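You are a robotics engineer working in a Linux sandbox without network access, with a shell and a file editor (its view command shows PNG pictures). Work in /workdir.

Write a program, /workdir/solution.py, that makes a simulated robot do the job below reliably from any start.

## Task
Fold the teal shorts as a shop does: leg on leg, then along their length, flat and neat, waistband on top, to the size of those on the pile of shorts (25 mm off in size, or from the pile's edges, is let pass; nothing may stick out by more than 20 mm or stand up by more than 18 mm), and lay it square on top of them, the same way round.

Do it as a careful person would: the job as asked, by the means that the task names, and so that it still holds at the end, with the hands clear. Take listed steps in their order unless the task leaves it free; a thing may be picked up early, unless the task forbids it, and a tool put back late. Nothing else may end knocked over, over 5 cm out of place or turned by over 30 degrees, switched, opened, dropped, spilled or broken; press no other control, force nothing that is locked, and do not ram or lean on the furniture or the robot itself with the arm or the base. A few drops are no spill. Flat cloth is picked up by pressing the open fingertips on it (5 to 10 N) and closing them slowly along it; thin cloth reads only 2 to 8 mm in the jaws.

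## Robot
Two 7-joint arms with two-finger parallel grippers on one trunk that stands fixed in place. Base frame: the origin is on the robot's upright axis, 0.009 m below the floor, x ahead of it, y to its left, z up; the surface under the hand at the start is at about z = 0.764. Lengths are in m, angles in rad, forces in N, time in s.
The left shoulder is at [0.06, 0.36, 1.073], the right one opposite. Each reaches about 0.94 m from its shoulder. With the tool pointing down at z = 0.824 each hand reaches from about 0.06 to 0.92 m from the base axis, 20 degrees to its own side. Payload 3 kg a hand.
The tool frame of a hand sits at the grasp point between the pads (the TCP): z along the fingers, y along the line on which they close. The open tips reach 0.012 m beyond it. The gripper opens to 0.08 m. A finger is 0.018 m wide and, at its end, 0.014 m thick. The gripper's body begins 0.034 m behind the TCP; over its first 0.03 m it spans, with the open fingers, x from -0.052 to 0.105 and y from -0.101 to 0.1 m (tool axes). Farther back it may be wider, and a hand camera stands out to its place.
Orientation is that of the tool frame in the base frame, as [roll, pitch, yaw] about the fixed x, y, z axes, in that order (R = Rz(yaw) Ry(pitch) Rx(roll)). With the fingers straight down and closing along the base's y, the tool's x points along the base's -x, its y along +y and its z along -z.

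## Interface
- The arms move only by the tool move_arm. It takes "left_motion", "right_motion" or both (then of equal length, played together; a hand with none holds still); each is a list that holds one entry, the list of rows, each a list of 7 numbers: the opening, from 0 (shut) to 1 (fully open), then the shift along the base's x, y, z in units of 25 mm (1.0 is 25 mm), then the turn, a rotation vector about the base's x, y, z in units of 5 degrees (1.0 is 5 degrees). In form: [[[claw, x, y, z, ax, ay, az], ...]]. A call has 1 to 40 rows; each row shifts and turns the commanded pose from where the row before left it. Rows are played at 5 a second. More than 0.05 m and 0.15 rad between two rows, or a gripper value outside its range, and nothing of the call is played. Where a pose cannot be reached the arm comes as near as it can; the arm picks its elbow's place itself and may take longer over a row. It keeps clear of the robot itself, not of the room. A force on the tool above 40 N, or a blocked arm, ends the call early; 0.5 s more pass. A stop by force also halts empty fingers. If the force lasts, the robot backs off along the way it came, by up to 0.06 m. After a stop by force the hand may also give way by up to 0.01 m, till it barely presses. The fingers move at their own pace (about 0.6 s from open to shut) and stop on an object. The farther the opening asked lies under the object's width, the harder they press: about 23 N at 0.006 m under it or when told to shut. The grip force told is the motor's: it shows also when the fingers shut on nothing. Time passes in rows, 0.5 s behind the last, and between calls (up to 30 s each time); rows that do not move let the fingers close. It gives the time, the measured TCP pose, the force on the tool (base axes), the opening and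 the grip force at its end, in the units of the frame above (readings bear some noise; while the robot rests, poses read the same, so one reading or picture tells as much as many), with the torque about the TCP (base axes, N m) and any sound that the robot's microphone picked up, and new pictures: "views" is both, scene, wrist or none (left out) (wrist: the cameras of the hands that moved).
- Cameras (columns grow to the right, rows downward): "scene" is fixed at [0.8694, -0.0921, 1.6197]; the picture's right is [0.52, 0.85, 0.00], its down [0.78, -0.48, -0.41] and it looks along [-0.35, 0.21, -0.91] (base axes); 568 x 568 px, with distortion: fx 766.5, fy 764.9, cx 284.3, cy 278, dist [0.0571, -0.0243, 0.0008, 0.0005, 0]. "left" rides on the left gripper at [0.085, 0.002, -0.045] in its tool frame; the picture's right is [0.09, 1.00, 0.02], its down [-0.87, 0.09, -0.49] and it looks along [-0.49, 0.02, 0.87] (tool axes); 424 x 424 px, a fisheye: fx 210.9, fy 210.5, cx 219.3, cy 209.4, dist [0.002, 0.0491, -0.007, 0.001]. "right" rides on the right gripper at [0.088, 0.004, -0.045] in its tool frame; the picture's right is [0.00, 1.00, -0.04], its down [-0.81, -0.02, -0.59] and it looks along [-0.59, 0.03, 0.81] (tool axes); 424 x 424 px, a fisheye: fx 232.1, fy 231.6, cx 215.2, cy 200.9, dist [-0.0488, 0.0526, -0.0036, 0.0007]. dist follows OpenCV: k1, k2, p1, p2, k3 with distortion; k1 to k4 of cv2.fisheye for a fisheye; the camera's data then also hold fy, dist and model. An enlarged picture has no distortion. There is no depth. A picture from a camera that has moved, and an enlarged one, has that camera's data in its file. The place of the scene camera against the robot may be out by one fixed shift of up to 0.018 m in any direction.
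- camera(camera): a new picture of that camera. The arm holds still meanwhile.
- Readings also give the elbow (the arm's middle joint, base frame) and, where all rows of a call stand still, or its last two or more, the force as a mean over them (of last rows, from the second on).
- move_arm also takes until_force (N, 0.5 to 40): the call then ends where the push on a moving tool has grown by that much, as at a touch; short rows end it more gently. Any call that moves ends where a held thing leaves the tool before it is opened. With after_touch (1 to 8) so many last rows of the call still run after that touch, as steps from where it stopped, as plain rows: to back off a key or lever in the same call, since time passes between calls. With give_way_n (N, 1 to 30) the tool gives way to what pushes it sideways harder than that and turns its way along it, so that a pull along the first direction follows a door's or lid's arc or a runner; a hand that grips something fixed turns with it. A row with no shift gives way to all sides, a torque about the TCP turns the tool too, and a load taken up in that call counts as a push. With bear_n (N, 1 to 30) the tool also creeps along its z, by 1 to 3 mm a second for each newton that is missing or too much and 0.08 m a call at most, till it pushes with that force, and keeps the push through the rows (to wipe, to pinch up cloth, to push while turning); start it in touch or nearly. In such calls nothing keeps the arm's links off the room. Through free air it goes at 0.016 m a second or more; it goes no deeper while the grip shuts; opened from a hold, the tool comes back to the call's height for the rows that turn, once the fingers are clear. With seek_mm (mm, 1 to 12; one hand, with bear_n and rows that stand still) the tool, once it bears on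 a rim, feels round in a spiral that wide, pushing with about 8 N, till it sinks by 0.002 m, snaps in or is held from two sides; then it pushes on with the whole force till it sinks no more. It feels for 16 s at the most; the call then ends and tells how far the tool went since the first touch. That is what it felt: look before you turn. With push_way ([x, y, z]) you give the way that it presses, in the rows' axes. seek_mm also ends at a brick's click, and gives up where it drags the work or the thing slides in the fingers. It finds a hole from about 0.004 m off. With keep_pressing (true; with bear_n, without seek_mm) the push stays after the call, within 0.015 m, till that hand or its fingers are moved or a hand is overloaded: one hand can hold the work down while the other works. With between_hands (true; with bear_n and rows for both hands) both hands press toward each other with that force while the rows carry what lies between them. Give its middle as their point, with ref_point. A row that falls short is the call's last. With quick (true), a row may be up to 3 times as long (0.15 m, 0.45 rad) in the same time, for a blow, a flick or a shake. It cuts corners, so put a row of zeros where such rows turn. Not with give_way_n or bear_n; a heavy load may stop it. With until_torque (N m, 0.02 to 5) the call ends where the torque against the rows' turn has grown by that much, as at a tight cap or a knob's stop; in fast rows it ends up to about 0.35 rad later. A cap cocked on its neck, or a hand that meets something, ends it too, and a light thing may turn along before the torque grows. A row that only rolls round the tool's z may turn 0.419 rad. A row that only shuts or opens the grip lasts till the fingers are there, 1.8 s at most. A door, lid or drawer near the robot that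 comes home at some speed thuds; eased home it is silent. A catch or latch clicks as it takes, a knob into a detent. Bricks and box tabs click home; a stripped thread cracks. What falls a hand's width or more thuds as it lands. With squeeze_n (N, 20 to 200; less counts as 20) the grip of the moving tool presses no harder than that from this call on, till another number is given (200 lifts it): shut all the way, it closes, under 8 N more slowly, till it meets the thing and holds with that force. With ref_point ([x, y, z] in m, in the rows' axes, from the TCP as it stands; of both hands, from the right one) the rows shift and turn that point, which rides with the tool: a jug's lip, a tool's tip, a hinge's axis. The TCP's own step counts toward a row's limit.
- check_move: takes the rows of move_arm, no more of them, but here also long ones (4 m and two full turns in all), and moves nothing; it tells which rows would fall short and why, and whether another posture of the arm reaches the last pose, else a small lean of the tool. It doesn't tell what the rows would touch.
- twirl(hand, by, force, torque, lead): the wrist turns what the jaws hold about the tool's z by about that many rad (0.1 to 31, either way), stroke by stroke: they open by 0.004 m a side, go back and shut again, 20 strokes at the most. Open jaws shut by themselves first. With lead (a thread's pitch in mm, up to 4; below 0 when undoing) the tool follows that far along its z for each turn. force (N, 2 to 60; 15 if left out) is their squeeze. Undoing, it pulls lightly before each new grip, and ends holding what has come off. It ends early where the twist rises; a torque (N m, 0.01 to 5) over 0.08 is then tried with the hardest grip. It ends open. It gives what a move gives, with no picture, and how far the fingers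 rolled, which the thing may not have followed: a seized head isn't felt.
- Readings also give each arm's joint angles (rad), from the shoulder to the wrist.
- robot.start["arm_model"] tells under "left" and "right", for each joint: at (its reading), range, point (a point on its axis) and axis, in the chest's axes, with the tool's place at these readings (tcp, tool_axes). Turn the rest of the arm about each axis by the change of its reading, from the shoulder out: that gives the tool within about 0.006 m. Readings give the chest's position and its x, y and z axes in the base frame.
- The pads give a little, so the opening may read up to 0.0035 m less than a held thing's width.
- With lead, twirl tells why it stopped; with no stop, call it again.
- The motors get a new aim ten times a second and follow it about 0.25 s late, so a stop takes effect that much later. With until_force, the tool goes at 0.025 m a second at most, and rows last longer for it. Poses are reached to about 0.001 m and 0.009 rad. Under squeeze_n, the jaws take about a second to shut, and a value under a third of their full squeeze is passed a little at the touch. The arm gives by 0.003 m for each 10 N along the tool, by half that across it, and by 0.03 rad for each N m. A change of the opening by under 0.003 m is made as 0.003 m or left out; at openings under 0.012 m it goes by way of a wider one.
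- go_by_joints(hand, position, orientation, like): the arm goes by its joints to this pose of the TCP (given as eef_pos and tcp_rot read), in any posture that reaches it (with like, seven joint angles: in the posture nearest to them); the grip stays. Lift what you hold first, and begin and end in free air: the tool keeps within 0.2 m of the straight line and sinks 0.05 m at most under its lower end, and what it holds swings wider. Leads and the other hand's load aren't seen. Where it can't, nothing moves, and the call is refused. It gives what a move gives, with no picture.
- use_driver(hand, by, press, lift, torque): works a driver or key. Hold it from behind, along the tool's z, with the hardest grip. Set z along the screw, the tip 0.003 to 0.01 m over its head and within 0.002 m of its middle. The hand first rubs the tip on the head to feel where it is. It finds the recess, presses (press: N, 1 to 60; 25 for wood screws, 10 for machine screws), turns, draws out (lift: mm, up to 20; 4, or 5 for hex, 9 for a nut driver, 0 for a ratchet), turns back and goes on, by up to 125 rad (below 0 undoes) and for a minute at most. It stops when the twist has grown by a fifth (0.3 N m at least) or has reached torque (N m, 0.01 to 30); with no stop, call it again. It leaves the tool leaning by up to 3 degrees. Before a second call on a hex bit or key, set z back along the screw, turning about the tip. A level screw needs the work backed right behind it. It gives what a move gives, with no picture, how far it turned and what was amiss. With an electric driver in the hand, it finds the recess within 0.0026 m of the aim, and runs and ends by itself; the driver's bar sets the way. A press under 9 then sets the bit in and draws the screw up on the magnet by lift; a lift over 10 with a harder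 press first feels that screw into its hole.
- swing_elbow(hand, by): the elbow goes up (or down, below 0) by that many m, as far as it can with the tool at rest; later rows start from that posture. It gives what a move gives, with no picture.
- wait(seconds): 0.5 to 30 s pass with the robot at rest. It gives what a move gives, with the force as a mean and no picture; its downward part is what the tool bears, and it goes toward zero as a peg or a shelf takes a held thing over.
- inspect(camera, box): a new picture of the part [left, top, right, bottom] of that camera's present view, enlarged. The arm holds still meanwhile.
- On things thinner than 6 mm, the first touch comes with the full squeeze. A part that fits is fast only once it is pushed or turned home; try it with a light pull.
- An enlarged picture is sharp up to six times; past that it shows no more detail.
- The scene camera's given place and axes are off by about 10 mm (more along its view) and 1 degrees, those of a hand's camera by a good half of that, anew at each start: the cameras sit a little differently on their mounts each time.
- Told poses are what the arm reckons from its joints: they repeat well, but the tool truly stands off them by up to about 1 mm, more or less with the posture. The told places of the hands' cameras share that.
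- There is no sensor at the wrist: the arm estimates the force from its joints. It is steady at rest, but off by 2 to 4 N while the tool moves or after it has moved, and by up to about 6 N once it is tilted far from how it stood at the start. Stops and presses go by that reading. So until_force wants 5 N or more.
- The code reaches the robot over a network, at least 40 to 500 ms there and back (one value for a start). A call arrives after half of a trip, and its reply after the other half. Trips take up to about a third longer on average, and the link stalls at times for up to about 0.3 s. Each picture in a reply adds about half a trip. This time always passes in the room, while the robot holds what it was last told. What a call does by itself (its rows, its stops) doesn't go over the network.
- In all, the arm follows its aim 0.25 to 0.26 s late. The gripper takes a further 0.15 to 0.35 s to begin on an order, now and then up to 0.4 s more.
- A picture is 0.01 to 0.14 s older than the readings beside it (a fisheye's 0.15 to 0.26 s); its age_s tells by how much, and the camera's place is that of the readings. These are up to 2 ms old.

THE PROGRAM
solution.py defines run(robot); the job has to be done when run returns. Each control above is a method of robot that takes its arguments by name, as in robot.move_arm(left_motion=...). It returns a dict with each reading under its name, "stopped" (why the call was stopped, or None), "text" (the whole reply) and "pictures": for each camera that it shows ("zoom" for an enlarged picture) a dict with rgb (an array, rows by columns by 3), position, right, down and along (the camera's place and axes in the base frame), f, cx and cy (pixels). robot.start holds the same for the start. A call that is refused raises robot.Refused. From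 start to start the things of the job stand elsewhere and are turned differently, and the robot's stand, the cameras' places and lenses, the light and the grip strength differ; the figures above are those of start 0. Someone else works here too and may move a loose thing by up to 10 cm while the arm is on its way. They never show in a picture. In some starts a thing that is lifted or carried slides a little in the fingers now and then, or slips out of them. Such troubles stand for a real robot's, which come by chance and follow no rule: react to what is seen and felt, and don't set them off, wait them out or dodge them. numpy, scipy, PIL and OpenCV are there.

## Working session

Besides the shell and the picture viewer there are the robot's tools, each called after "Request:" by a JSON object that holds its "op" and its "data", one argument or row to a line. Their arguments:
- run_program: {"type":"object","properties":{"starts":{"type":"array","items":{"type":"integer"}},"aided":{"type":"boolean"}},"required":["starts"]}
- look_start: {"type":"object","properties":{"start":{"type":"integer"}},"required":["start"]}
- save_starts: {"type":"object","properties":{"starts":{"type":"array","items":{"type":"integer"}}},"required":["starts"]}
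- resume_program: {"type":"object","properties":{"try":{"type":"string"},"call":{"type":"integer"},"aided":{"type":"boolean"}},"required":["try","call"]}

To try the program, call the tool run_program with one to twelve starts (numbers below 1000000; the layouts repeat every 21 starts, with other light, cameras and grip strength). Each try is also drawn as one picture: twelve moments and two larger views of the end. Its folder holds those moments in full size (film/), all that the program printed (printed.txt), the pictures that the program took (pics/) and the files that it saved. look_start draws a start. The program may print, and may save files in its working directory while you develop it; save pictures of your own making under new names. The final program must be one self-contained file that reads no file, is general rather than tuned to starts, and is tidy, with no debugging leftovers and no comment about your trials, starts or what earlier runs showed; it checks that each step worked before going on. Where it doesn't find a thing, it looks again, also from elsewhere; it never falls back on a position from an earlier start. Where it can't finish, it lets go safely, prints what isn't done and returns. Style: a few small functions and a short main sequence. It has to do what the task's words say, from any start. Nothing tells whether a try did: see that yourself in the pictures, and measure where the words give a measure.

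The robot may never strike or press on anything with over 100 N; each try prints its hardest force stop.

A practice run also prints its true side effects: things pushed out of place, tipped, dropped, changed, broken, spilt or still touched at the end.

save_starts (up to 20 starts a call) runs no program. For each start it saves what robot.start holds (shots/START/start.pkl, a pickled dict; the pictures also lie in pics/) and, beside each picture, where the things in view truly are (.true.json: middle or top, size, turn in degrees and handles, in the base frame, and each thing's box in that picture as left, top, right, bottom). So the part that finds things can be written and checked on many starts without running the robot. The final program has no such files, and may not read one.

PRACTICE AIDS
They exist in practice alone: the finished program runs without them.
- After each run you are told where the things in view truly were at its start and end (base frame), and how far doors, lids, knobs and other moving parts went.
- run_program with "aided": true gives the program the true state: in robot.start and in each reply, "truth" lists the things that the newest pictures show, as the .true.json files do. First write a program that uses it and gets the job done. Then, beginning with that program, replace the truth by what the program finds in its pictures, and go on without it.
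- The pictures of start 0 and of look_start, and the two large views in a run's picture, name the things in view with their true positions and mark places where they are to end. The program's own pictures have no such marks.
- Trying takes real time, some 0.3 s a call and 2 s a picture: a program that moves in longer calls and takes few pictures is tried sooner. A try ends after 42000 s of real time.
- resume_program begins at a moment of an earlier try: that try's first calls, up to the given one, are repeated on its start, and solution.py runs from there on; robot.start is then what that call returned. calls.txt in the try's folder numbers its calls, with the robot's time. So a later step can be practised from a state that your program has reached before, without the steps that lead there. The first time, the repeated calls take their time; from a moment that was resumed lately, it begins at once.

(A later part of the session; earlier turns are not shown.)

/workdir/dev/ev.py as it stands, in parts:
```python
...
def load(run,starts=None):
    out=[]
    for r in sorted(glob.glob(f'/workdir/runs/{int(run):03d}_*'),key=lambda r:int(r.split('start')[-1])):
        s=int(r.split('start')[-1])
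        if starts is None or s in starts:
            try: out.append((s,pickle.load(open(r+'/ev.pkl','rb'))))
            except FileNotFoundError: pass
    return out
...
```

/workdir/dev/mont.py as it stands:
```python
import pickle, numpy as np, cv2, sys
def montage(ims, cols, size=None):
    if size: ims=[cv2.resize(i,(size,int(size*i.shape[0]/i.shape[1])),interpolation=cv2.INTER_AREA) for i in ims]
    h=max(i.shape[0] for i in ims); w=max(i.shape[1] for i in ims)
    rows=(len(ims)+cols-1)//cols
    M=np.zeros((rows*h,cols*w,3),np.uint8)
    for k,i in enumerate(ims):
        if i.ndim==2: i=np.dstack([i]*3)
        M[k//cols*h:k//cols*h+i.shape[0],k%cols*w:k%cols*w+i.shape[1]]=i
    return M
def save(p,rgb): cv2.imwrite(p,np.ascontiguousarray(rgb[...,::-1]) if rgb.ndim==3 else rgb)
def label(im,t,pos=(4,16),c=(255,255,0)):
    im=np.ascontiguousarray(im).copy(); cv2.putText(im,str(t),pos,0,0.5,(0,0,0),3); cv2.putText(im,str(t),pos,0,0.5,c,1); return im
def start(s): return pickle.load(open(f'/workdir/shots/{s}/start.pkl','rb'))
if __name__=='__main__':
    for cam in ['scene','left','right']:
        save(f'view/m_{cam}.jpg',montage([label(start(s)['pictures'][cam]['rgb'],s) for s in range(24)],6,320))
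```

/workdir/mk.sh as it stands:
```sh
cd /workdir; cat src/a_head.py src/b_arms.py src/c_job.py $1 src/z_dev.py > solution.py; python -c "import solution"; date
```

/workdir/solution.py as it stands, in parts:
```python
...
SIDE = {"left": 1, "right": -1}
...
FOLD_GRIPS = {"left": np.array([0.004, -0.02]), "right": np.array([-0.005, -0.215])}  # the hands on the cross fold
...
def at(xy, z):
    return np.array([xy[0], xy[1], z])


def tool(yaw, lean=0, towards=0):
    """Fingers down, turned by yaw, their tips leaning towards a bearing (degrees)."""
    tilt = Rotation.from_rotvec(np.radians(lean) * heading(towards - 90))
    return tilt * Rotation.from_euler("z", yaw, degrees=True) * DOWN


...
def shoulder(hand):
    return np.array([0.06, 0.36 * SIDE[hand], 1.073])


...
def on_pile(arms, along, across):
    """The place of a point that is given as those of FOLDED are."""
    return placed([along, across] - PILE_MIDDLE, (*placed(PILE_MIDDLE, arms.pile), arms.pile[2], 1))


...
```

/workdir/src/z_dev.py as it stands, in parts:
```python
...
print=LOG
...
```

```bash
cd /workdir && cat dev/ev.py; cat > dev/jq.py <<'E'
import sys; sys.path[:0]=['/workdir/dev','/workdir']
from ev import *
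for s,D in load(sys.argv[1]):
    if len(sys.argv)>3 and str(s) not in sys.argv[3:]: continue
    print(s, np.round(D['pile'],3))
    for e in D['ev']:
        if e[0]=='read' and sys.argv[2] in e[2]:
            print('  ',e[1],e[2][-30:],np.round(e[3]['left_joint angles'],2).tolist(),np.round(e[3]['left_eef_pos'],3).tolist())
E
python dev/jq.py 083 swing_out 130 143 132 140 | cut -c1-160; python - <<'E'
import pickle
s=pickle.load(open('/workdir/shots/0/start.pkl','rb'))
for h in ('left','right'):
    m=s['arm_model'][h]
    print(h, m if not isinstance(m,dict) else {k:(v if k!='joints' else [j['range'] for j in v]) for k,v in m.items()})
E
cat dev/ik.py | head -60
```

```text
"usage: ev.py run [filter-substring] [cols] [res] [starts] : ortho views with truth and pinches"
import sys,glob,pickle,re; sys.path[:0]=['/workdir/dev','/workdir']
from mont import *; from lib import *
def load(run,starts=None):
    out=[]
    for r in sorted(glob.glob(f'/workdir/runs/{int(run):03d}_*'),key=lambda r:int(r.split('start')[-1])):
        s=int(r.split('start')[-1])
        if starts is None or s in starts:
            try: out.append((s,pickle.load(open(r+'/ev.pkl','rb'))))
            except FileNotFoundError: pass
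    return out
def draw(D,k,s,x=(0.3,1.0),y=(-0.45,0.65),res=0.003,dz=0.01):
    e=D['ev'][k]; pic=e[4]; z=D['table']+dz
    im=np.ascontiguousarray(ortho(pic,z,x,y,res)); px=lambda p:(int((y[1]-p[1])/res),int((x[1]-p[0])/res))
    if 'hanging' in e[2]:
        rd=[q for q in D['ev'][:k] if q[0]=='read'][-1][3]; top=np.array(rd[{'left':'right','right':'left'}[e[3]]+'_eef_pos']); tg=top-[0,0,0.38]
        n,w=im.shape[:2]; im=np.ascontiguousarray(upright(pic,tg,0.8,n,w))
        d=tg-pic['position']; a=unit(d); r=unit(np.cross(a,[0,0,1])); dn=np.cross(a,r)
        def pp(p):
            v=np.array(p)-pic['position']; v=v*np.linalg.norm(d)/(v@a); return int(w/2+v@r*n/0.8),int(n/2+v@dn*n/0.8)
    else:
        def pp(p):
            v=np.array(p)-pic['position']; return px(pic['position']+v*(z-pic['position'][2])/min(v[2],-0.01))
    for c,t in zip(e[5].get('teal',{}).get('own_corners',[]),'HhWw'):
        cv2.circle(im,pp(c),2,(255,255,0) if t in 'Hh' else (255,0,255),-1); cv2.putText(im,t,pp(c),0,0.4,(255,255,255))
    if D.get('pile') is not None and dz>0.02:
        import solution as S_
        cv2.polylines(im,[np.array([px(p) for p in S_.placed(S_.FOLDED,D['pile'])])],True,(255,0,0),1)
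    for q in D['ev'][k+1:]:
        if q[0]=='pic': break
        if q[0]=='pinch':
            for p,R in q[1].values(): cv2.line(im,px(p-0.03*R[:,1]),px(p+0.03*R[:,1]),(0,255,0),1); cv2.circle(im,px(p),2,(0,255,0),1)
    return label(im,f'{s} #{e[1]} {e[2].split("/")[0][:12]}')
if __name__=='__main__':
    a=dict(f='',cols=6,res=0.004,starts=None,x=(0.3,1.0),y=(-0.45,0.65),dz=0.01,sl=slice(None),out='a'); a.update({k:(v if k in('f','out') else eval(v)) for k,v in (t.split('=') for t in sys.argv[2:])})
    ims=[]
    for s,D in load(sys.argv[1],a['starts']):
        ks=[k for k,e in enumerate(D['ev']) if e[0]=='pic' and re.search(a['f'],e[2]+':'+e[3])]
        ks=ks[a['sl']] if isinstance(a['sl'],slice) else [ks[i] for i in a['sl'] if -len(ks)<=i<len(ks)]
        ims+=[draw(D,k,s,a['x'],a['y'],a['res'],a['dz']) for k in ks]
    save(f"/workdir/view/{a['out']}.jpg",montage(ims,a['cols']))
130 [ 5.830e-01 -6.000e-03  6.849e+00  9.990e-01]
   157 y_on_pile/swing_out/carry_fold [1.15, 0.21, -0.52, 2.16, 0.32, 0.11, -1.08] [0.61, -0.021, 1.056]
   158 nto_pile/lay_on_pile/swing_out [1.16, 0.21, -0.53, 2.16, 0.31, 0.11, -1.07] [0.609, -0.022, 1.056]
   159 y_on_pile/swing_out/carry_fold [0.35, 0.7, 0.32, 1.82, 0.78, -0.23, -1.77] [0.707, -0.012, 0.908]
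   161 y_on_pile/swing_out/carry_fold [1.29, 0.23, -0.65, 2.15, 0.46, 0.13, -1.2] [0.609, -0.02, 1.056]
   162 nto_pile/lay_on_pile/swing_out [1.29, 0.23, -0.65, 2.15, 0.47, 0.13, -1.2] [0.609, -0.021, 1.056]
   163 y_on_pile/swing_out/carry_fold [0.21, 0.82, 0.6, 1.51, 1.72, -0.34, -2.87] [0.708, -0.01, 0.908]
   165 y_on_pile/swing_out/carry_fold [0.29, 0.49, 0.52, 1.5, 2.56, -0.57, -3.52] [0.609, -0.02, 1.054]
   166 nto_pile/lay_on_pile/swing_out [0.29, 0.48, 0.52, 1.5, 2.56, -0.57, -3.52] [0.608, -0.021, 1.056]
   167 y_on_pile/swing_out/carry_fold [0.29, 0.81, 0.46, 1.41, 2.1, -0.3, -3.2] [0.708, -0.01, 0.91]
   169 y_on_pile/swing_out/carry_fold [0.29, 0.49, 0.51, 1.49, 2.58, -0.57, -3.55] [0.61, -0.02, 1.054]
   170 nto_pile/lay_on_pile/swing_out [0.29, 0.49, 0.52, 1.49, 2.58, -0.57, -3.55] [0.609, -0.021, 1.056]
   171 y_on_pile/swing_out/carry_fold [0.31, 0.8, 0.43, 1.43, 2.09, -0.28, -3.17] [0.708, -0.009, 0.908]
132 [ 0.554 -0.137  7.08   0.969]
   155 y_on_pile/swing_out/carry_fold [1.33, 0.38, -0.58, 1.89, 0.13, 0.31, -0.7] [0.577, -0.15, 1.063]
   156 nto_pile/lay_on_pile/swing_out [1.33, 0.38, -0.58, 1.9, 0.13, 0.3, -0.7] [0.576, -0.15, 1.063]
   157 y_on_pile/swing_out/carry_fold [0.93, 0.78, -0.23, 1.66, 0.48, 0.0, -1.11] [0.675, -0.138, 0.915]
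140 [5.780e-01 1.000e-03 2.096e+00 9.480e-01]
   157 y_on_pile/swing_out/carry_fold [0.86, 0.13, -0.25, 2.22, 0.0, 0.11, -0.92] [0.595, -0.013, 1.062]
   158 nto_pile/lay_on_pile/swing_out [0.86, 0.13, -0.25, 2.22, 0.0, 0.11, -0.92] [0.595, -0.012, 1.062]
   159 y_on_pile/swing_out/carry_fold [0.35, 0.65, 0.26, 1.93, 0.45, -0.24, -1.52] [0.697, -0.004, 0.912]
143 [ 0.597 -0.012  6.625  0.976]
   157 y_on_pile/swing_out/carry_fold [1.15, 0.23, -0.52, 2.11, 0.36, 0.14, -1.12] [0.62, -0.027, 1.062]
   158 nto_pile/lay_on_pile/swing_out [1.15, 0.23, -0.52, 2.11, 0.36, 0.14, -1.13] [0.619, -0.027, 1.062]
   159 y_on_pile/swing_out/carry_fold [0.42, 0.7, 0.25, 1.76, 0.89, -0.17, -1.86] [0.718, -0.014, 0.912]
   161 y_on_pile/swing_out/carry_fold [1.26, 0.25, -0.64, 2.1, 0.42, 0.16, -1.16] [0.619, -0.027, 1.064]
   162 nto_pile/lay_on_pile/swing_out [1.26, 0.25, -0.64, 2.1, 0.43, 0.16, -1.16] [0.62, -0.026, 1.064]
   163 y_on_pile/swing_out/carry_fold [0.58, 0.7, 0.07, 1.68, 1.28, -0.07, -2.16] [0.719, -0.013, 0.913]
   165 y_on_pile/swing_out/carry_fold [1.36, 0.27, -0.73, 2.1, 0.55, 0.17, -1.26] [0.62, -0.024, 1.064]
   166 nto_pile/lay_on_pile/swing_out [1.36, 0.27, -0.73, 2.1, 0.55, 0.16, -1.26] [0.62, -0.025, 1.063]
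   167 y_on_pile/swing_out/carry_fold [0.6, 0.7, 0.06, 1.67, 1.32, -0.07, -2.18] [0.718, -0.013, 0.914]
   169 y_on_pile/swing_out/carry_fold [1.36, 0.27, -0.74, 2.09, 0.55, 0.18, -1.25] [0.62, -0.025, 1.064]
   170 nto_pile/lay_on_pile/swing_out [1.36, 0.27, -0.74, 2.09, 0.56, 0.18, -1.26] [0.62, -0.025, 1.064]
   171 y_on_pile/swing_out/carry_fold [0.58, 0.7, 0.08, 1.66, 1.37, -0.07, -2.25] [0.718, -0.014, 0.914]
   339 y_on_pile/swing_out/carry_fold [0.16, 0.22, 0.42, 2.1, -0.42, 0.16, -0.53] [0.62, -0.026, 1.064]
   340 nto_pile/lay_on_pile/swing_out [0.16, 0.22, 0.42, 2.1, -0.42, 0.16, -0.53] [0.62, -0.025, 1.063]
   341 y_on_pile/swing_out/carry_fold [0.41, 0.69, 0.04, 1.84, -0.42, -0.2, -0.57] [0.719, -0.011, 0.912]
left {'at': [0.16406, 0.02566, 0.07697, 1.98252, -0.00122, 1.13446, 0.2419], 'range': [[-2.86234, 2.86234], [-1.72788, 1.72788], [-2.86234, 2.86234], [0.10472, 3.03687], [-2.86234, 2.86234], [-0.57596, 3.12414], [-3.64774, 2.07694]], 'point': [[0.06, 0.36, 0.0], [0.06, 0.36, 0.0], [0.068, 0.3587, 0.3159], [0.1481, 0.339, 0.3138], [0.5198, 0.2475, 0.2259], [0.5198, 0.2475, 0.2259], [0.6051, 0.2263, 0.1188]], 'axis': [[0.0, 0.0, -1.0], [0.1633, 0.9866, 0.0], [-0.0254, 0.0042, -0.9997], [0.2387, 0.9711, -0.002], [-0.8795, 0.217, 0.4235], [0.2392, 0.971, -0.0008], [0.0012, 0.0006, 1.0]], 'slides': [False, False, False, False, False, False, False], 'tcp': [0.605, 0.2263, 0.0188], 'tool_axes': [[-1.0, -0.0003, 0.0012], [-0.0003, 1.0, -0.0006], [-0.0012, -0.0006, -1.0]]}
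right {'at': [0.14137, -0.23544, 0.13003, 2.1684, 0.03229, 1.2048, 0.25831], 'range': [[-2.86234, 2.86234], [-1.72788, 1.72788], [-2.86234, 2.86234], [0.10472, 3.03687], [-2.86234, 2.86234], [-0.57596, 3.12414], [-3.64774, 2.07694]], 'point': [[0.06, -0.36, 0.0], [0.06, -0.36, 0.0], [-0.013, -0.3704, 0.3073], [0.0643, -0.3486, 0.3264], [0.4391, -0.2476, 0.2667], [0.4391, -0.2476, 0.2667], [0.5244, -0.2252, 0.1599]], 'axis': [[0.0, 0.0, 1.0], [-0.1409, 0.99, 0.0], [-0.2309, -0.0329, 0.9724], [-0.2646, 0.9639, -0.0302], [0.9039, 0.237, -0.356], [-0.2536, 0.9673, 0.0], [0.0019, 0.0005, -1.0]], 'slides': [False, False, False, False, False, False, False], 'tcp': [0.5246, -0.2252, 0.0599], 'tool_axes': [[-1.0, 0.002, -0.0019], [0.002, 1.0, 0.0005], [0.0019, 0.0005, -1.0]]}
import sys; sys.path.insert(0,'/workdir/dev')
from lib import *
from scipy.optimize import least_squares
AM=pickle.load(open('/workdir/shots/0/start.pkl','rb'))['arm_model']; CH=np.array([0,0,1.073])
def rodr(a,t):
    K=np.array([[0,-a[2],a[1]],[a[2],0,-a[0]],[-a[1],a[0],0]]); return np.eye(3)+np.sin(t)*K+(1-np.cos(t))*K@K
def fk(h,q):
    m=AM[h]; R=np.eye(3); t=np.zeros(3); pts=[]; axs=[]
    for i in range(7):
        p=np.array(m['point'][i]); a=unit(m['axis'][i]); pts.append(R@p+t+CH); axs.append(R@a)
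        Q=rodr(a,q[i]-m['at'][i]); t=t+R@(p-Q@p); R=R@Q
    return R@np.array(m['tcp'])+t+CH, R@np.array(m['tool_axes']).T, np.array(pts), np.array(axs)
def ik(h,p,R,q0=None,it=80):
    m=AM[h]; lo,hi=np.array(m['range']).T; q=np.array(m['at'] if q0 is None else q0,float); R=R.as_matrix()
    for _ in range(it):
        P,M,pts,axs=fk(h,q); e=np.r_[p-P,0.3*Rot.from_matrix(R@M.T).as_rotvec()]
        if np.linalg.norm(e)<3e-4: break
        J=np.r_[np.cross(axs,P-pts).T,0.3*axs.T]
        for _ in range(2):
            d=J.T@np.linalg.solve(J@J.T+3e-4*np.eye(6),e); blk=((q<=lo)&(d<0))|((q>=hi)&(d>0)); J[:,blk]=0
        q=np.clip(q+d*min(1,0.3/(abs(d).max()+1e-9)),lo,hi)
    return q,np.linalg.norm(e)
if __name__=='__main__':
    for z in [0.765,0.81,0.9,1.0,1.1,1.2,1.3,1.4,1.5,1.6]:
        out=[]
        for pitch in [0,10,20,30,45,60,90]:
            q=None; r=0.4
            while 1:
                q,e=ik('left',np.array([0.06+r,0.36,z]),yawed(0,pitch),q)
                if e>1e-3 and (r>0.7 or q[3]<0.8): break
                r+=0.01
            out.append(round(r-0.01,2))
        print(z,out)
```

```bash
cd /workdir && grep -n -B3 -A3 "not worked" runs/083_start130/log.txt | cut -c1-330 | head -40; grep -n -B8 "not worked" runs/083_start129/log.txt | cut -c1-200 | head -30
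```

```text
159-#170 3492|353 fold_onto_pile/lay_on_pile/swing_out l(0.609 -0.021 1.056) F6 w6.5 r(0.623 -0.220 1.056) F5 w8.3  
160-#171 3531|356 lay_on_pile/swing_out/carry_fold l(0.708 -0.009 0.908) F7 w6.5 r(0.723 -0.208 0.907) F5 w8.3  
161-swing 2.2 1.5
162:A step has not worked: the waistband could not be swung out
163-#173 3557|357 start_afresh/trail_out l(0.705 -0.010 1.037) F7 w6.5 r(0.723 -0.208 1.050) F5 w8.3  ['left hand out of reach, approached as far as the arm can: row 3 (row 3: joint 6, 7 at its end (1 is at the shoulder); short by 0.013 m and 0.0 rad)']
164:A step has not worked: a pose is out of reach
165-#174 3569|358 start_afresh/trail_out l(0.704 -0.011 1.049) F9 w6.5 r(0.722 -0.207 1.095) F8 w8.3  ['left hand out of reach, approached as far as the arm can: row 1 (row 1: joint 6, 7 at its end (1 is at the shoulder); short by 0.037 m and 0.017 rad)']
166:A step has not worked: a pose is out of reach
167-#175 3582|359 start_afresh/trail_out l(0.702 -0.012 1.058) F13 w6.6 r(0.721 -0.205 1.121) F10 w8.3  ['left hand out of reach, approached as far as the arm can: row 1 (row 1: joint 6, 7 at its end (1 is at the shoulder); short by 0.018 m and 0.0 rad)']
168-#176 3619|361 step_aside/let_go/grip l(0.704 -0.006 1.055) F2 w6.6 r(0.721 -0.203 1.119) F1 w55.8  
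169-#177 3641|362 trail_out/step_aside/let_go l(0.704 -0.007 1.054) F2 w6.6 r(0.722 -0.209 1.224) F1 w55.8  
170-#178 3681|365 start_afresh/trail_out/step_aside l(0.704 -0.006 1.055) F2 w6.6 r(0.499 -0.550 1.095) F2 w55.8  
171-#179 3695|365 start_afresh/trail_out l(0.703 -0.007 1.057) F3 w6.6 r(0.500 -0.550 1.095) F1 w55.8  ['left hand out of reach, approached as far as the arm can: row 1 (row 1: joint 6, 7 at its end (1 is at the shoulder); short by 0.037 m and 0.105 rad)']
172:A step has not worked: a pose is out of reach
173-#180 3711|366 start_afresh/trail_out l(0.702 -0.007 1.066) F3 w6.6 r(0.500 -0.550 1.121) F2 w55.8  ['left hand out of reach, approached as far as the arm can: row 1 (row 1: joint 6, 7 at its end (1 is at the shoulder); short by 0.018 m and 0.0 rad)']
174-#181 3724|367 step_aside/let_go/grip l(0.701 -0.006 1.066) F4 w6.6 r(0.500 -0.550 1.120) F2 w55.8  
175-#182 3747|368 trail_out/step_aside/let_go l(0.702 -0.006 1.066) F4 w6.6 r(0.500 -0.550 1.220) F1 w55.8  
176-#183 3769|370 start_afresh/trail_out/step_aside l(0.701 -0.006 1.066) F3 w6.6 r(0.500 -0.550 1.096) F2 w55.8  
177-#184 3782|370 start_afresh/trail_out l(0.701 -0.006 1.067) F3 w6.6 r(0.500 -0.550 1.096) F2 w55.8  ['left hand out of reach, approached as far as the arm can: row 1 (row 1: joint 6, 7 at its end (1 is at the shoulder); short by 0.044 m and 0.122 rad)']
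178:A step has not worked: a pose is out of reach
179-#185 3796|371 start_afresh/trail_out l(0.699 -0.005 1.078) F3 w6.6 r(0.500 -0.550 1.120) F2 w55.8  ['left hand out of reach, approached as far as the arm can: row 1 (row 1: joint 6, 7 at its end (1 is at the shoulder); short by 0.014 m and 0.017 rad)']
180-#186 3809|372 step_aside/let_go/grip l(0.700 -0.005 1.079) F4 w6.6 r(0.500 -0.550 1.120) F2 w55.8  
181-#187 3832|373 trail_out/step_aside/let_go l(0.699 -0.005 1.079) F4 w6.6 r(0.500 -0.550 1.221) F1 w55.8  
182-#188 3852|374 start_afresh/trail_out/step_aside l(0.699 -0.005 1.079) F4 w6.6 r(0.500 -0.550 1.095) F2 w55.8  
183-#189 3866|375 start_afresh/trail_out l(0.699 -0.005 1.080) F4 w6.6 r(0.500 -0.550 1.095) F2 w55.8  ['left hand out of reach, approached as far as the arm can: row 1 (row 1: joint 6, 7 at its end (1 is at the shoulder); short by 0.041 m and 0.122 rad)']
184:A step has not worked: a pose is out of reach
185-#190 3882|376 start_afresh/trail_out l(0.697 -0.004 1.088) F2 w6.6 r(0.500 -0.550 1.121) F2 w55.8  ['left hand out of reach, approached as far as the arm can: row 1 (row 1: joint 6, 7 at its end (1 is at the shoulder); short by 0.018 m and 0.0 rad)']
186-#191 3895|377 step_aside/let_go/grip l(0.697 -0.004 1.088) F2 w6.6 r(0.500 -0.550 1.121) F2 w55.8  
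187-#192 3915|378 trail_out/step_aside/let_go l(0.698 -0.004 1.088) F2 w6.6 r(0.500 -0.550 1.220) F2 w55.8  
188-#193 3936|379 start_afresh/trail_out/step_aside l(0.697 -0.004 1.088) F3 w6.6 r(0.499 -0.550 1.096) F1 w55.8  
189-#194 3948|380 start_afresh/trail_out l(0.696 -0.004 1.090) F3 w6.6 r(0.500 -0.550 1.096) F2 w55.8  ['left hand out of reach, approached as far as the arm can: row 1 (row 1: joint 6, 7 at its end (1 is at the shoulder); short by 0.04 m and 0.122 rad)']
190:A step has not worked: a pose is out of reach
191-#195 3961|381 start_afresh/trail_out l(0.695 -0.003 1.101) F4 w6.5 r(0.499 -0.550 1.121) F2 w55.8  ['left hand out of reach, approached as far as the arm can: row 1 (row 1: joint 6, 7 at its end (1 is at the shoulder); short by 0.014 m and 0.017 rad)']
192-#196 3969|382 step_aside/let_go/grip l(0.695 -0.003 1.100) F4 w6.5 r(0.499 -0.550 1.121) F2 w55.8  
193-#197 3980|383 trail_out/step_aside/let_go l(0.695 -0.003 1.100) F4 w6.5 r(0.500 -0.550 1.221) F1 w55.8  
194-#198 3991|384 start_afresh/trail_out/step_aside l(0.695 -0.003 1.101) F4 w6.5 r(0.500 -0.550 1.095) F1 w55.8  
195-#199 3999|385 start_afresh/trail_out l(0.694 -0.003 1.102) F3 w6.5 r(0.500 -0.550 1.096) F1 w55.8  ['left hand out of reach, approached as far as the arm can: row 1 (row 1: joint 6, 7 at its end (1 is at the shoulder); short by 0.037 m and 0.122 rad)']
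196:A step has not worked: a pose is out of reach
197-#200 4008|386 start_afresh/trail_out l(0.692 -0.003 1.112) F2 w6.5 r(0.500 -0.550 1.140) F2 w55.8  ['left hand out of reach, approached as far as the arm can: row 1 (row 1: joint 6, 7 at its end (1 is at the shoulder); short by 0.034 m and 0.017 rad)']
198-#201 4016|386 step_aside/let_go/grip l(0.692 -0.003 1.112) F2 w6.5 r(0.499 -0.550 1.139) F2 w55.8  
55-#64 1329|144 spread/draw_over_edge/let_go l(0.850 0.475 0.862) F3 w3.6 r(0.849 -0.018 0.960) F4 w39.6  
56-#65 1365|146 spread/draw_over_edge/check_lie l(0.851 0.475 0.861) F1 w3.6 r(0.621 0.003 1.100) F2 w39.6  
57-on top 0.081 0.0
58-#67 1408|149 draw_over_edge/let_go/grip l(0.850 0.475 0.861) F2 w39.6 r(0.621 0.004 1.101) F2 w39.6  
59-#68 1412|150 spread/draw_over_edge/let_go l(0.846 0.474 0.961) F2 w39.6 r(0.621 0.004 1.100) F3 w39.6  
60-#69 1414|152 fold_onto_pile/spread/draw_over_edge l(0.847 0.474 0.961) F1 w39.6 r(0.579 -0.150 1.010) F2 w39.6  
61-#70 1416|155 fold_onto_pile/spread/find_shorts l(0.649 0.204 1.120) F0 w39.6 r(0.580 -0.150 1.010) F1 w39.6  
62-open 0.914 [0.046, 0.169, 0.271]
63:A step has not worked: the shorts lie out of reach
64-#72 1419|157 step_aside/let_go/grip l(0.650 0.204 1.120) F2 w55.8 r(0.580 -0.150 1.010) F1 w55.8  
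65-#73 1420|159 pick_up/step_aside/let_go l(0.650 0.204 1.220) F1 w55.8 r(0.580 -0.150 1.110) F2 w55.8  
66-#74 1423|162 start_afresh/pick_up/step_aside l(0.499 0.551 1.110) F1 w55.8 r(0.500 -0.551 1.110) F3 w55.8  
67-#75 1426|165 start_afresh/pick_up/find_shorts l(0.650 0.051 1.120) F2 w55.8 r(0.500 -0.551 1.110) F3 w55.8  
68:A step has not worked: the shorts lie out of reach
69-#77 1428|167 step_aside/let_go/grip l(0.650 0.053 1.120) F1 w55.8 r(0.500 -0.550 1.110) F3 w55.8  
70-#78 1429|169 pick_up/step_aside/let_go l(0.650 0.053 1.220) F1 w55.8 r(0.500 -0.550 1.210) F4 w55.8  
71-#79 1432|172 start_afresh/pick_up/step_aside l(0.500 0.550 1.110) F1 w55.8 r(0.500 -0.551 1.110) F1 w55.8  
72-#80 1435|175 start_afresh/pick_up/find_shorts l(0.650 0.053 1.120) F1 w55.8 r(0.499 -0.550 1.111) F1 w55.8  
73:A step has not worked: the shorts lie out of reach
74-#82 1437|177 step_aside/let_go/grip l(0.650 0.053 1.120) F2 w55.8 r(0.500 -0.550 1.111) F3 w55.8  
75-#83 1439|179 pick_up/step_aside/let_go l(0.650 0.053 1.219) F2 w55.8 r(0.500 -0.550 1.210) F3 w55.8  
76-#84 1442|182 start_afresh/pick_up/step_aside l(0.498 0.550 1.110) F2 w55.8 r(0.499 -0.550 1.109) F2 w55.8  
77-#85 1444|185 start_afresh/pick_up/find_shorts l(0.651 0.052 1.121) F1 w55.8 r(0.499 -0.550 1.110) F3 w55.8  
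78:A step has not worked: the shorts lie out of reach
```

```bash
cd /workdir && sh mk.sh >/dev/null && cat > dev/ease.py <<'E'
import sys; sys.path[:0]=['/workdir/dev','/workdir']
from ev import *
import solution as S
class A: pass
rows=[]
for run in (72,73,74,83):
  for s,D in load(run):
    if D['pile'] is None: continue
    a=A(); a.pile=D['pile']; a.table=D['table']; turn=a.pile[2]; out=[]
    for k,(hand,towards) in enumerate(zip(S.HANDS,(-33,turn))):
        o=[]
        for ease in (0,6,12,18):
            m=0
            for along,height,*leans in S.SWING_OUT:
                p=S.at(S.on_pile(a,*1.02*S.FOLD_GRIPS[hand]+[along+0.0007*ease,0.002]),a.table+S.PILE_HEIGHT+height)
                R=S.tool(turn-90*S.SIDE[hand],leans[k]-ease,towards)
                pt=R.apply(S.Z); off=p-0.21*pt-S.shoulder(hand)
                m=max(m,np.hypot(off@pt,np.linalg.norm(np.cross(off,pt))-0.088))
            o.append(int(1e3*(m-0.705)))
        out.append(o)
    sw=[e for e in D['ev'] if e[0]=='read' and ('lay_on_pile' in e[2])]
    q=''
    for i,e in enumerate(sw[:-1]):
        if e[2].endswith(('lay_on_pile','swing_out')) and i>0 and 'carry' in sw[i-1][2] and 'carry' in sw[i+1][2]:
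            n=sw[i+1][3]; q=(np.round([e[3]['left_joint angles'][5],n['left_joint angles'][5],e[3]['right_joint angles'][5],n['right_joint angles'][5]],2).tolist()); break
    rows.append((round(float(np.linalg.norm(a.pile[:2]-S.shoulder('left')[:2])),3),s,np.round(a.pile[:3],2).tolist(),out,q))
for r in sorted(rows): print(*r)
E
python dev/ease.py; cp src_078/solution.py solution.py
```

```text
0.58 54 [0.5, -0.02, 8.64] [[-174, -166, -154, -139], [-201, -182, -161, -138]] [0.11, -0.36, 0.3, -0.01]
0.58 159 [0.5, -0.02, 8.77] [[-177, -168, -156, -142], [-202, -184, -163, -140]] [0.59, 0.45, 0.7, 0.41]
0.585 96 [0.51, -0.02, 8.82] [[-179, -171, -159, -144], [-202, -183, -162, -139]] [0.2, 0.26, 0.31, 0.01]
0.587 138 [0.5, -0.02, 8.74] [[-176, -168, -156, -141], [-202, -184, -163, -140]] [0.47, 0.15, 0.68, 0.37]
0.617 56 [0.57, 0.01, 2.39] [[-110, -101, -88, -73], [-148, -130, -109, -86]] [0.17, -0.25, 0.35, 0.09]
0.619 56 [0.57, 0.01, 2.47] [[-109, -100, -88, -73], [-148, -130, -109, -87]] [0.13, -0.25, 0.35, 0.1]
0.622 98 [0.57, 0.01, 2.32] [[-111, -102, -90, -75], [-151, -133, -112, -90]] [0.1, -0.24, 0.35, 0.12]
0.63 92 [0.54, -0.05, -4.4] [[-103, -94, -82, -67], [-224, -205, -184, -161]] [0.14, -0.19, 0.4, 0.12]
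0.63 140 [0.58, 0.0, 2.1] [[-109, -100, -87, -72], [-151, -133, -112, -90]] [0.11, -0.24, 0.35, 0.12]
0.636 134 [0.55, -0.05, -6.11] [[-96, -87, -75, -59], [-221, -202, -181, -158]] 
0.637 50 [0.55, -0.04, -7.88] [[-90, -81, -68, -53], [-222, -203, -182, -159]] [0.14, -0.2, 0.41, 0.11]
0.638 130 [0.58, -0.01, 6.85] [[-100, -91, -80, -65], [-125, -107, -86, -64]] [0.11, -0.23, 0.3, 0.09]
0.639 46 [0.58, -0.01, 6.99] [[-100, -92, -80, -65], [-126, -108, -88, -65]] [0.12, -0.22, 0.31, 0.08]
0.644 88 [0.58, -0.01, 7.16] [[-101, -93, -81, -66], [-128, -109, -89, -66]] 
0.651 101 [0.6, -0.01, 6.09] [[-87, -78, -66, -51], [-115, -97, -76, -53]] [0.17, -0.09, 0.33, 0.1]
0.653 143 [0.6, -0.01, 6.63] [[-89, -80, -68, -53], [-116, -98, -77, -54]] [0.14, -0.17, 0.34, 0.08]
0.654 131 [0.54, -0.08, -2.75] [[-81, -73, -61, -47], [-217, -199, -178, -155]] 
0.661 47 [0.54, -0.09, -2.54] [[-82, -74, -62, -48], [-217, -199, -178, -155]] [0.17, -0.18, 0.3, -0.02]
0.662 47 [0.54, -0.09, -2.54] [[-82, -73, -62, -47], [-217, -199, -178, -155]] [0.15, -0.19, 0.3, -0.04]
0.663 45 [0.53, -0.11, 6.51] [[-101, -92, -81, -66], [-194, -175, -154, -130]] [0.38, 0.12, 0.33, -0.04]
0.664 53 [0.57, -0.06, 8.68] [[-93, -84, -72, -57], [-140, -121, -100, -76]] 
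0.665 45 [0.53, -0.11, 6.41] [[-99, -90, -78, -64], [-192, -173, -152, -129]] 
0.665 53 [0.57, -0.06, 9.03] [[-93, -84, -72, -57], [-137, -118, -97, -74]] [0.18, -0.15, 0.33, 0.08]
0.667 129 [0.54, -0.11, 5.77] [[-98, -89, -78, -63], [-195, -176, -154, -131]] [0.48, 0.22, 0.51, 0.19]
0.668 94 [0.59, -0.05, 9.22] [[-81, -73, -61, -46], [-118, -100, -79, -56]] 
0.67 144 [0.56, -0.08, -3.3] [[-64, -55, -43, -29], [-199, -181, -160, -137]] 
0.671 102 [0.56, -0.09, -3.23] [[-66, -57, -46, -31], [-202, -184, -163, -140]] [0.16, -0.14, 0.31, 0.0]
0.671 139 [0.55, -0.1, -0.0] [[-71, -62, -50, -35], [-195, -176, -154, -131]] [0.31, -0.01, 0.44, 0.11]
0.673 76 [0.55, -0.1, 0.0] [[-71, -62, -50, -35], [-196, -177, -155, -132]] [0.22, -0.12, 0.32, -0.01]
0.68 52 [0.59, -0.06, 11.43] [[-84, -76, -64, -49], [-113, -95, -75, -52]] [0.17, -0.18, 0.32, 0.08]
0.683 44 [0.58, -0.09, 7.26] [[-72, -63, -51, -37], [-145, -126, -105, -82]] [0.21, -0.09, 0.34, 0.06]
0.683 44 [0.58, -0.09, 7.26] [[-72, -63, -51, -36], [-144, -126, -104, -81]] [0.19, -0.12, 0.33, 0.06]
0.689 86 [0.58, -0.09, 8.0] [[-73, -65, -53, -38], [-144, -125, -104, -81]] [0.24, -0.12, 0.34, 0.05]
0.692 70 [0.6, -0.07, 0.52] [[-48, -39, -27, -13], [-147, -128, -108, -85]] [0.19, -0.1, 0.31, 0.07]
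0.697 83 [0.6, -0.08, 7.62] [[-55, -47, -35, -20], [-115, -96, -76, -53]] [0.23, -0.05, 0.33, 0.09]
0.699 83 [0.6, -0.08, 8.13] [[-60, -51, -39, -25], [-117, -99, -78, -55]] [0.19, -0.1, 0.33, 0.1]
0.7 69 [0.55, -0.14, 8.1] [[-70, -61, -50, -36], [-171, -152, -131, -108]] [0.3, -0.08, 0.31, 0.0]
0.701 132 [0.55, -0.14, 7.08] [[-66, -58, -47, -33], [-173, -155, -134, -111]] [0.3, 0.0, 0.4, 0.09]
0.711 93 [0.59, -0.12, 5.02] [[-44, -36, -24, -9], [-144, -125, -104, -81]] [0.3, -0.02, 0.34, 0.05]
0.718 51 [0.6, -0.12, 4.06] [[-41, -33, -21, -6], [-144, -126, -105, -81]] 
0.724 63 [0.6, -0.12, 4.57] [[-29, -21, -9, 5], [-131, -112, -91, -67]] [0.59, 0.38, 0.35, 0.08]
0.724 147 [0.61, -0.11, 4.32] [[-27, -18, -6, 7], [-127, -109, -87, -64]] [0.31, 0.03, 0.34, 0.07]
0.725 61 [0.59, -0.13, 10.84] [[-48, -40, -29, -15], [-124, -106, -86, -63]] [0.22, -0.07, 0.32, 0.09]
0.729 58 [0.58, -0.15, 9.27] [[-43, -35, -24, -10], [-140, -122, -101, -78]] 
0.729 58 [0.58, -0.15, 9.28] [[-43, -35, -24, -10], [-139, -121, -100, -78]] [0.24, -0.07, 0.32, 0.07]
0.731 78 [0.62, -0.11, 9.3] [[-28, -19, -8, 6], [-98, -80, -59, -36]] [0.25, -0.04, 0.35, 0.1]
0.732 58 [0.58, -0.16, 9.23] [[-41, -33, -22, -8], [-142, -124, -103, -81]] 
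0.745 85 [0.55, -0.2, 14.74] [[-49, -41, -31, -17], [-147, -129, -109, -86]] [0.33, -0.01, 0.37, 0.11]
```

```bash
cd /workdir && cat > dev/q5.py <<'E'
import sys; sys.path[:0]=['/workdir/dev','/workdir']
from ev import *
from collections import defaultdict
M=defaultdict(list)
for run in (72,73,74,83):
  for s,D in load(run):
    for e in D['ev']:
        if e[0]=='read':
            for h in ('left','right'):
                q=e[3][h+'_joint angles']
                if abs(q[4])>1.3: M[(h,'/'.join(e[2].split('/')[-2:]))].append((s,round(q[4],1)))
for k,v in M.items(): print(k,len(v),sorted(set(v),key=lambda t:-abs(t[1]))[:6])
E
python dev/q5.py
```

```text
('right', 'lay_on_pile/carry_fold') 2 [(92, -2.1), (50, -2.1)]
('right', 'lay_on_pile/grip') 2 [(92, -2.1), (50, -2.1)]
('right', 'sides/_sides') 5 [(45, -1.8), (69, 1.8), (44, -1.5), (53, -1.4), (70, -1.3)]
('left', 'fold_onto_pile/wipe_flat') 10 [(130, 1.4), (63, 1.4), (140, 1.4), (98, 1.4), (140, 1.3), (45, 1.3)]
('left', 'lay_on_pile/carry_fold') 8 [(96, 2.0), (159, 1.8), (96, 1.8), (45, 1.6), (63, 1.5), (63, 1.4)]
('left', 'lay_on_pile/grip') 4 [(96, 1.8), (159, 1.8), (63, 1.4), (45, 1.3)]
('left', 'fold_onto_pile/smooth_legs') 6 [(130, 1.6), (98, 1.5), (101, 1.4), (140, 1.4), (98, 1.4), (130, 1.3)]
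('left', 'let_go/grip') 15 [(130, 2.6), (130, 2.5), (130, 2.4), (130, 1.6), (98, 1.5), (101, 1.4)]
('left', 'smooth_legs/let_go') 2 [(98, 1.4), (130, 1.4)]
('left', 'smooth_legs/park_right') 1 [(130, 1.4)]
('left', 'swing_out/carry_fold') 8 [(130, 2.6), (130, 2.1), (130, 1.7), (143, 1.4), (143, 1.3), (159, 1.3)]
('left', 'lay_on_pile/swing_out') 2 [(130, 2.6)]
('left', 'start_afresh/trail_out') 20 [(130, 2.6), (130, 2.5), (130, 2.4)]
('left', 'step_aside/let_go') 11 [(130, 2.6), (130, 2.5), (130, 2.4)]
('left', 'trail_out/step_aside') 10 [(130, 2.6), (130, 2.5), (130, 2.4)]
('left', 'give_up/trail_out') 2 [(130, 2.6)]
```

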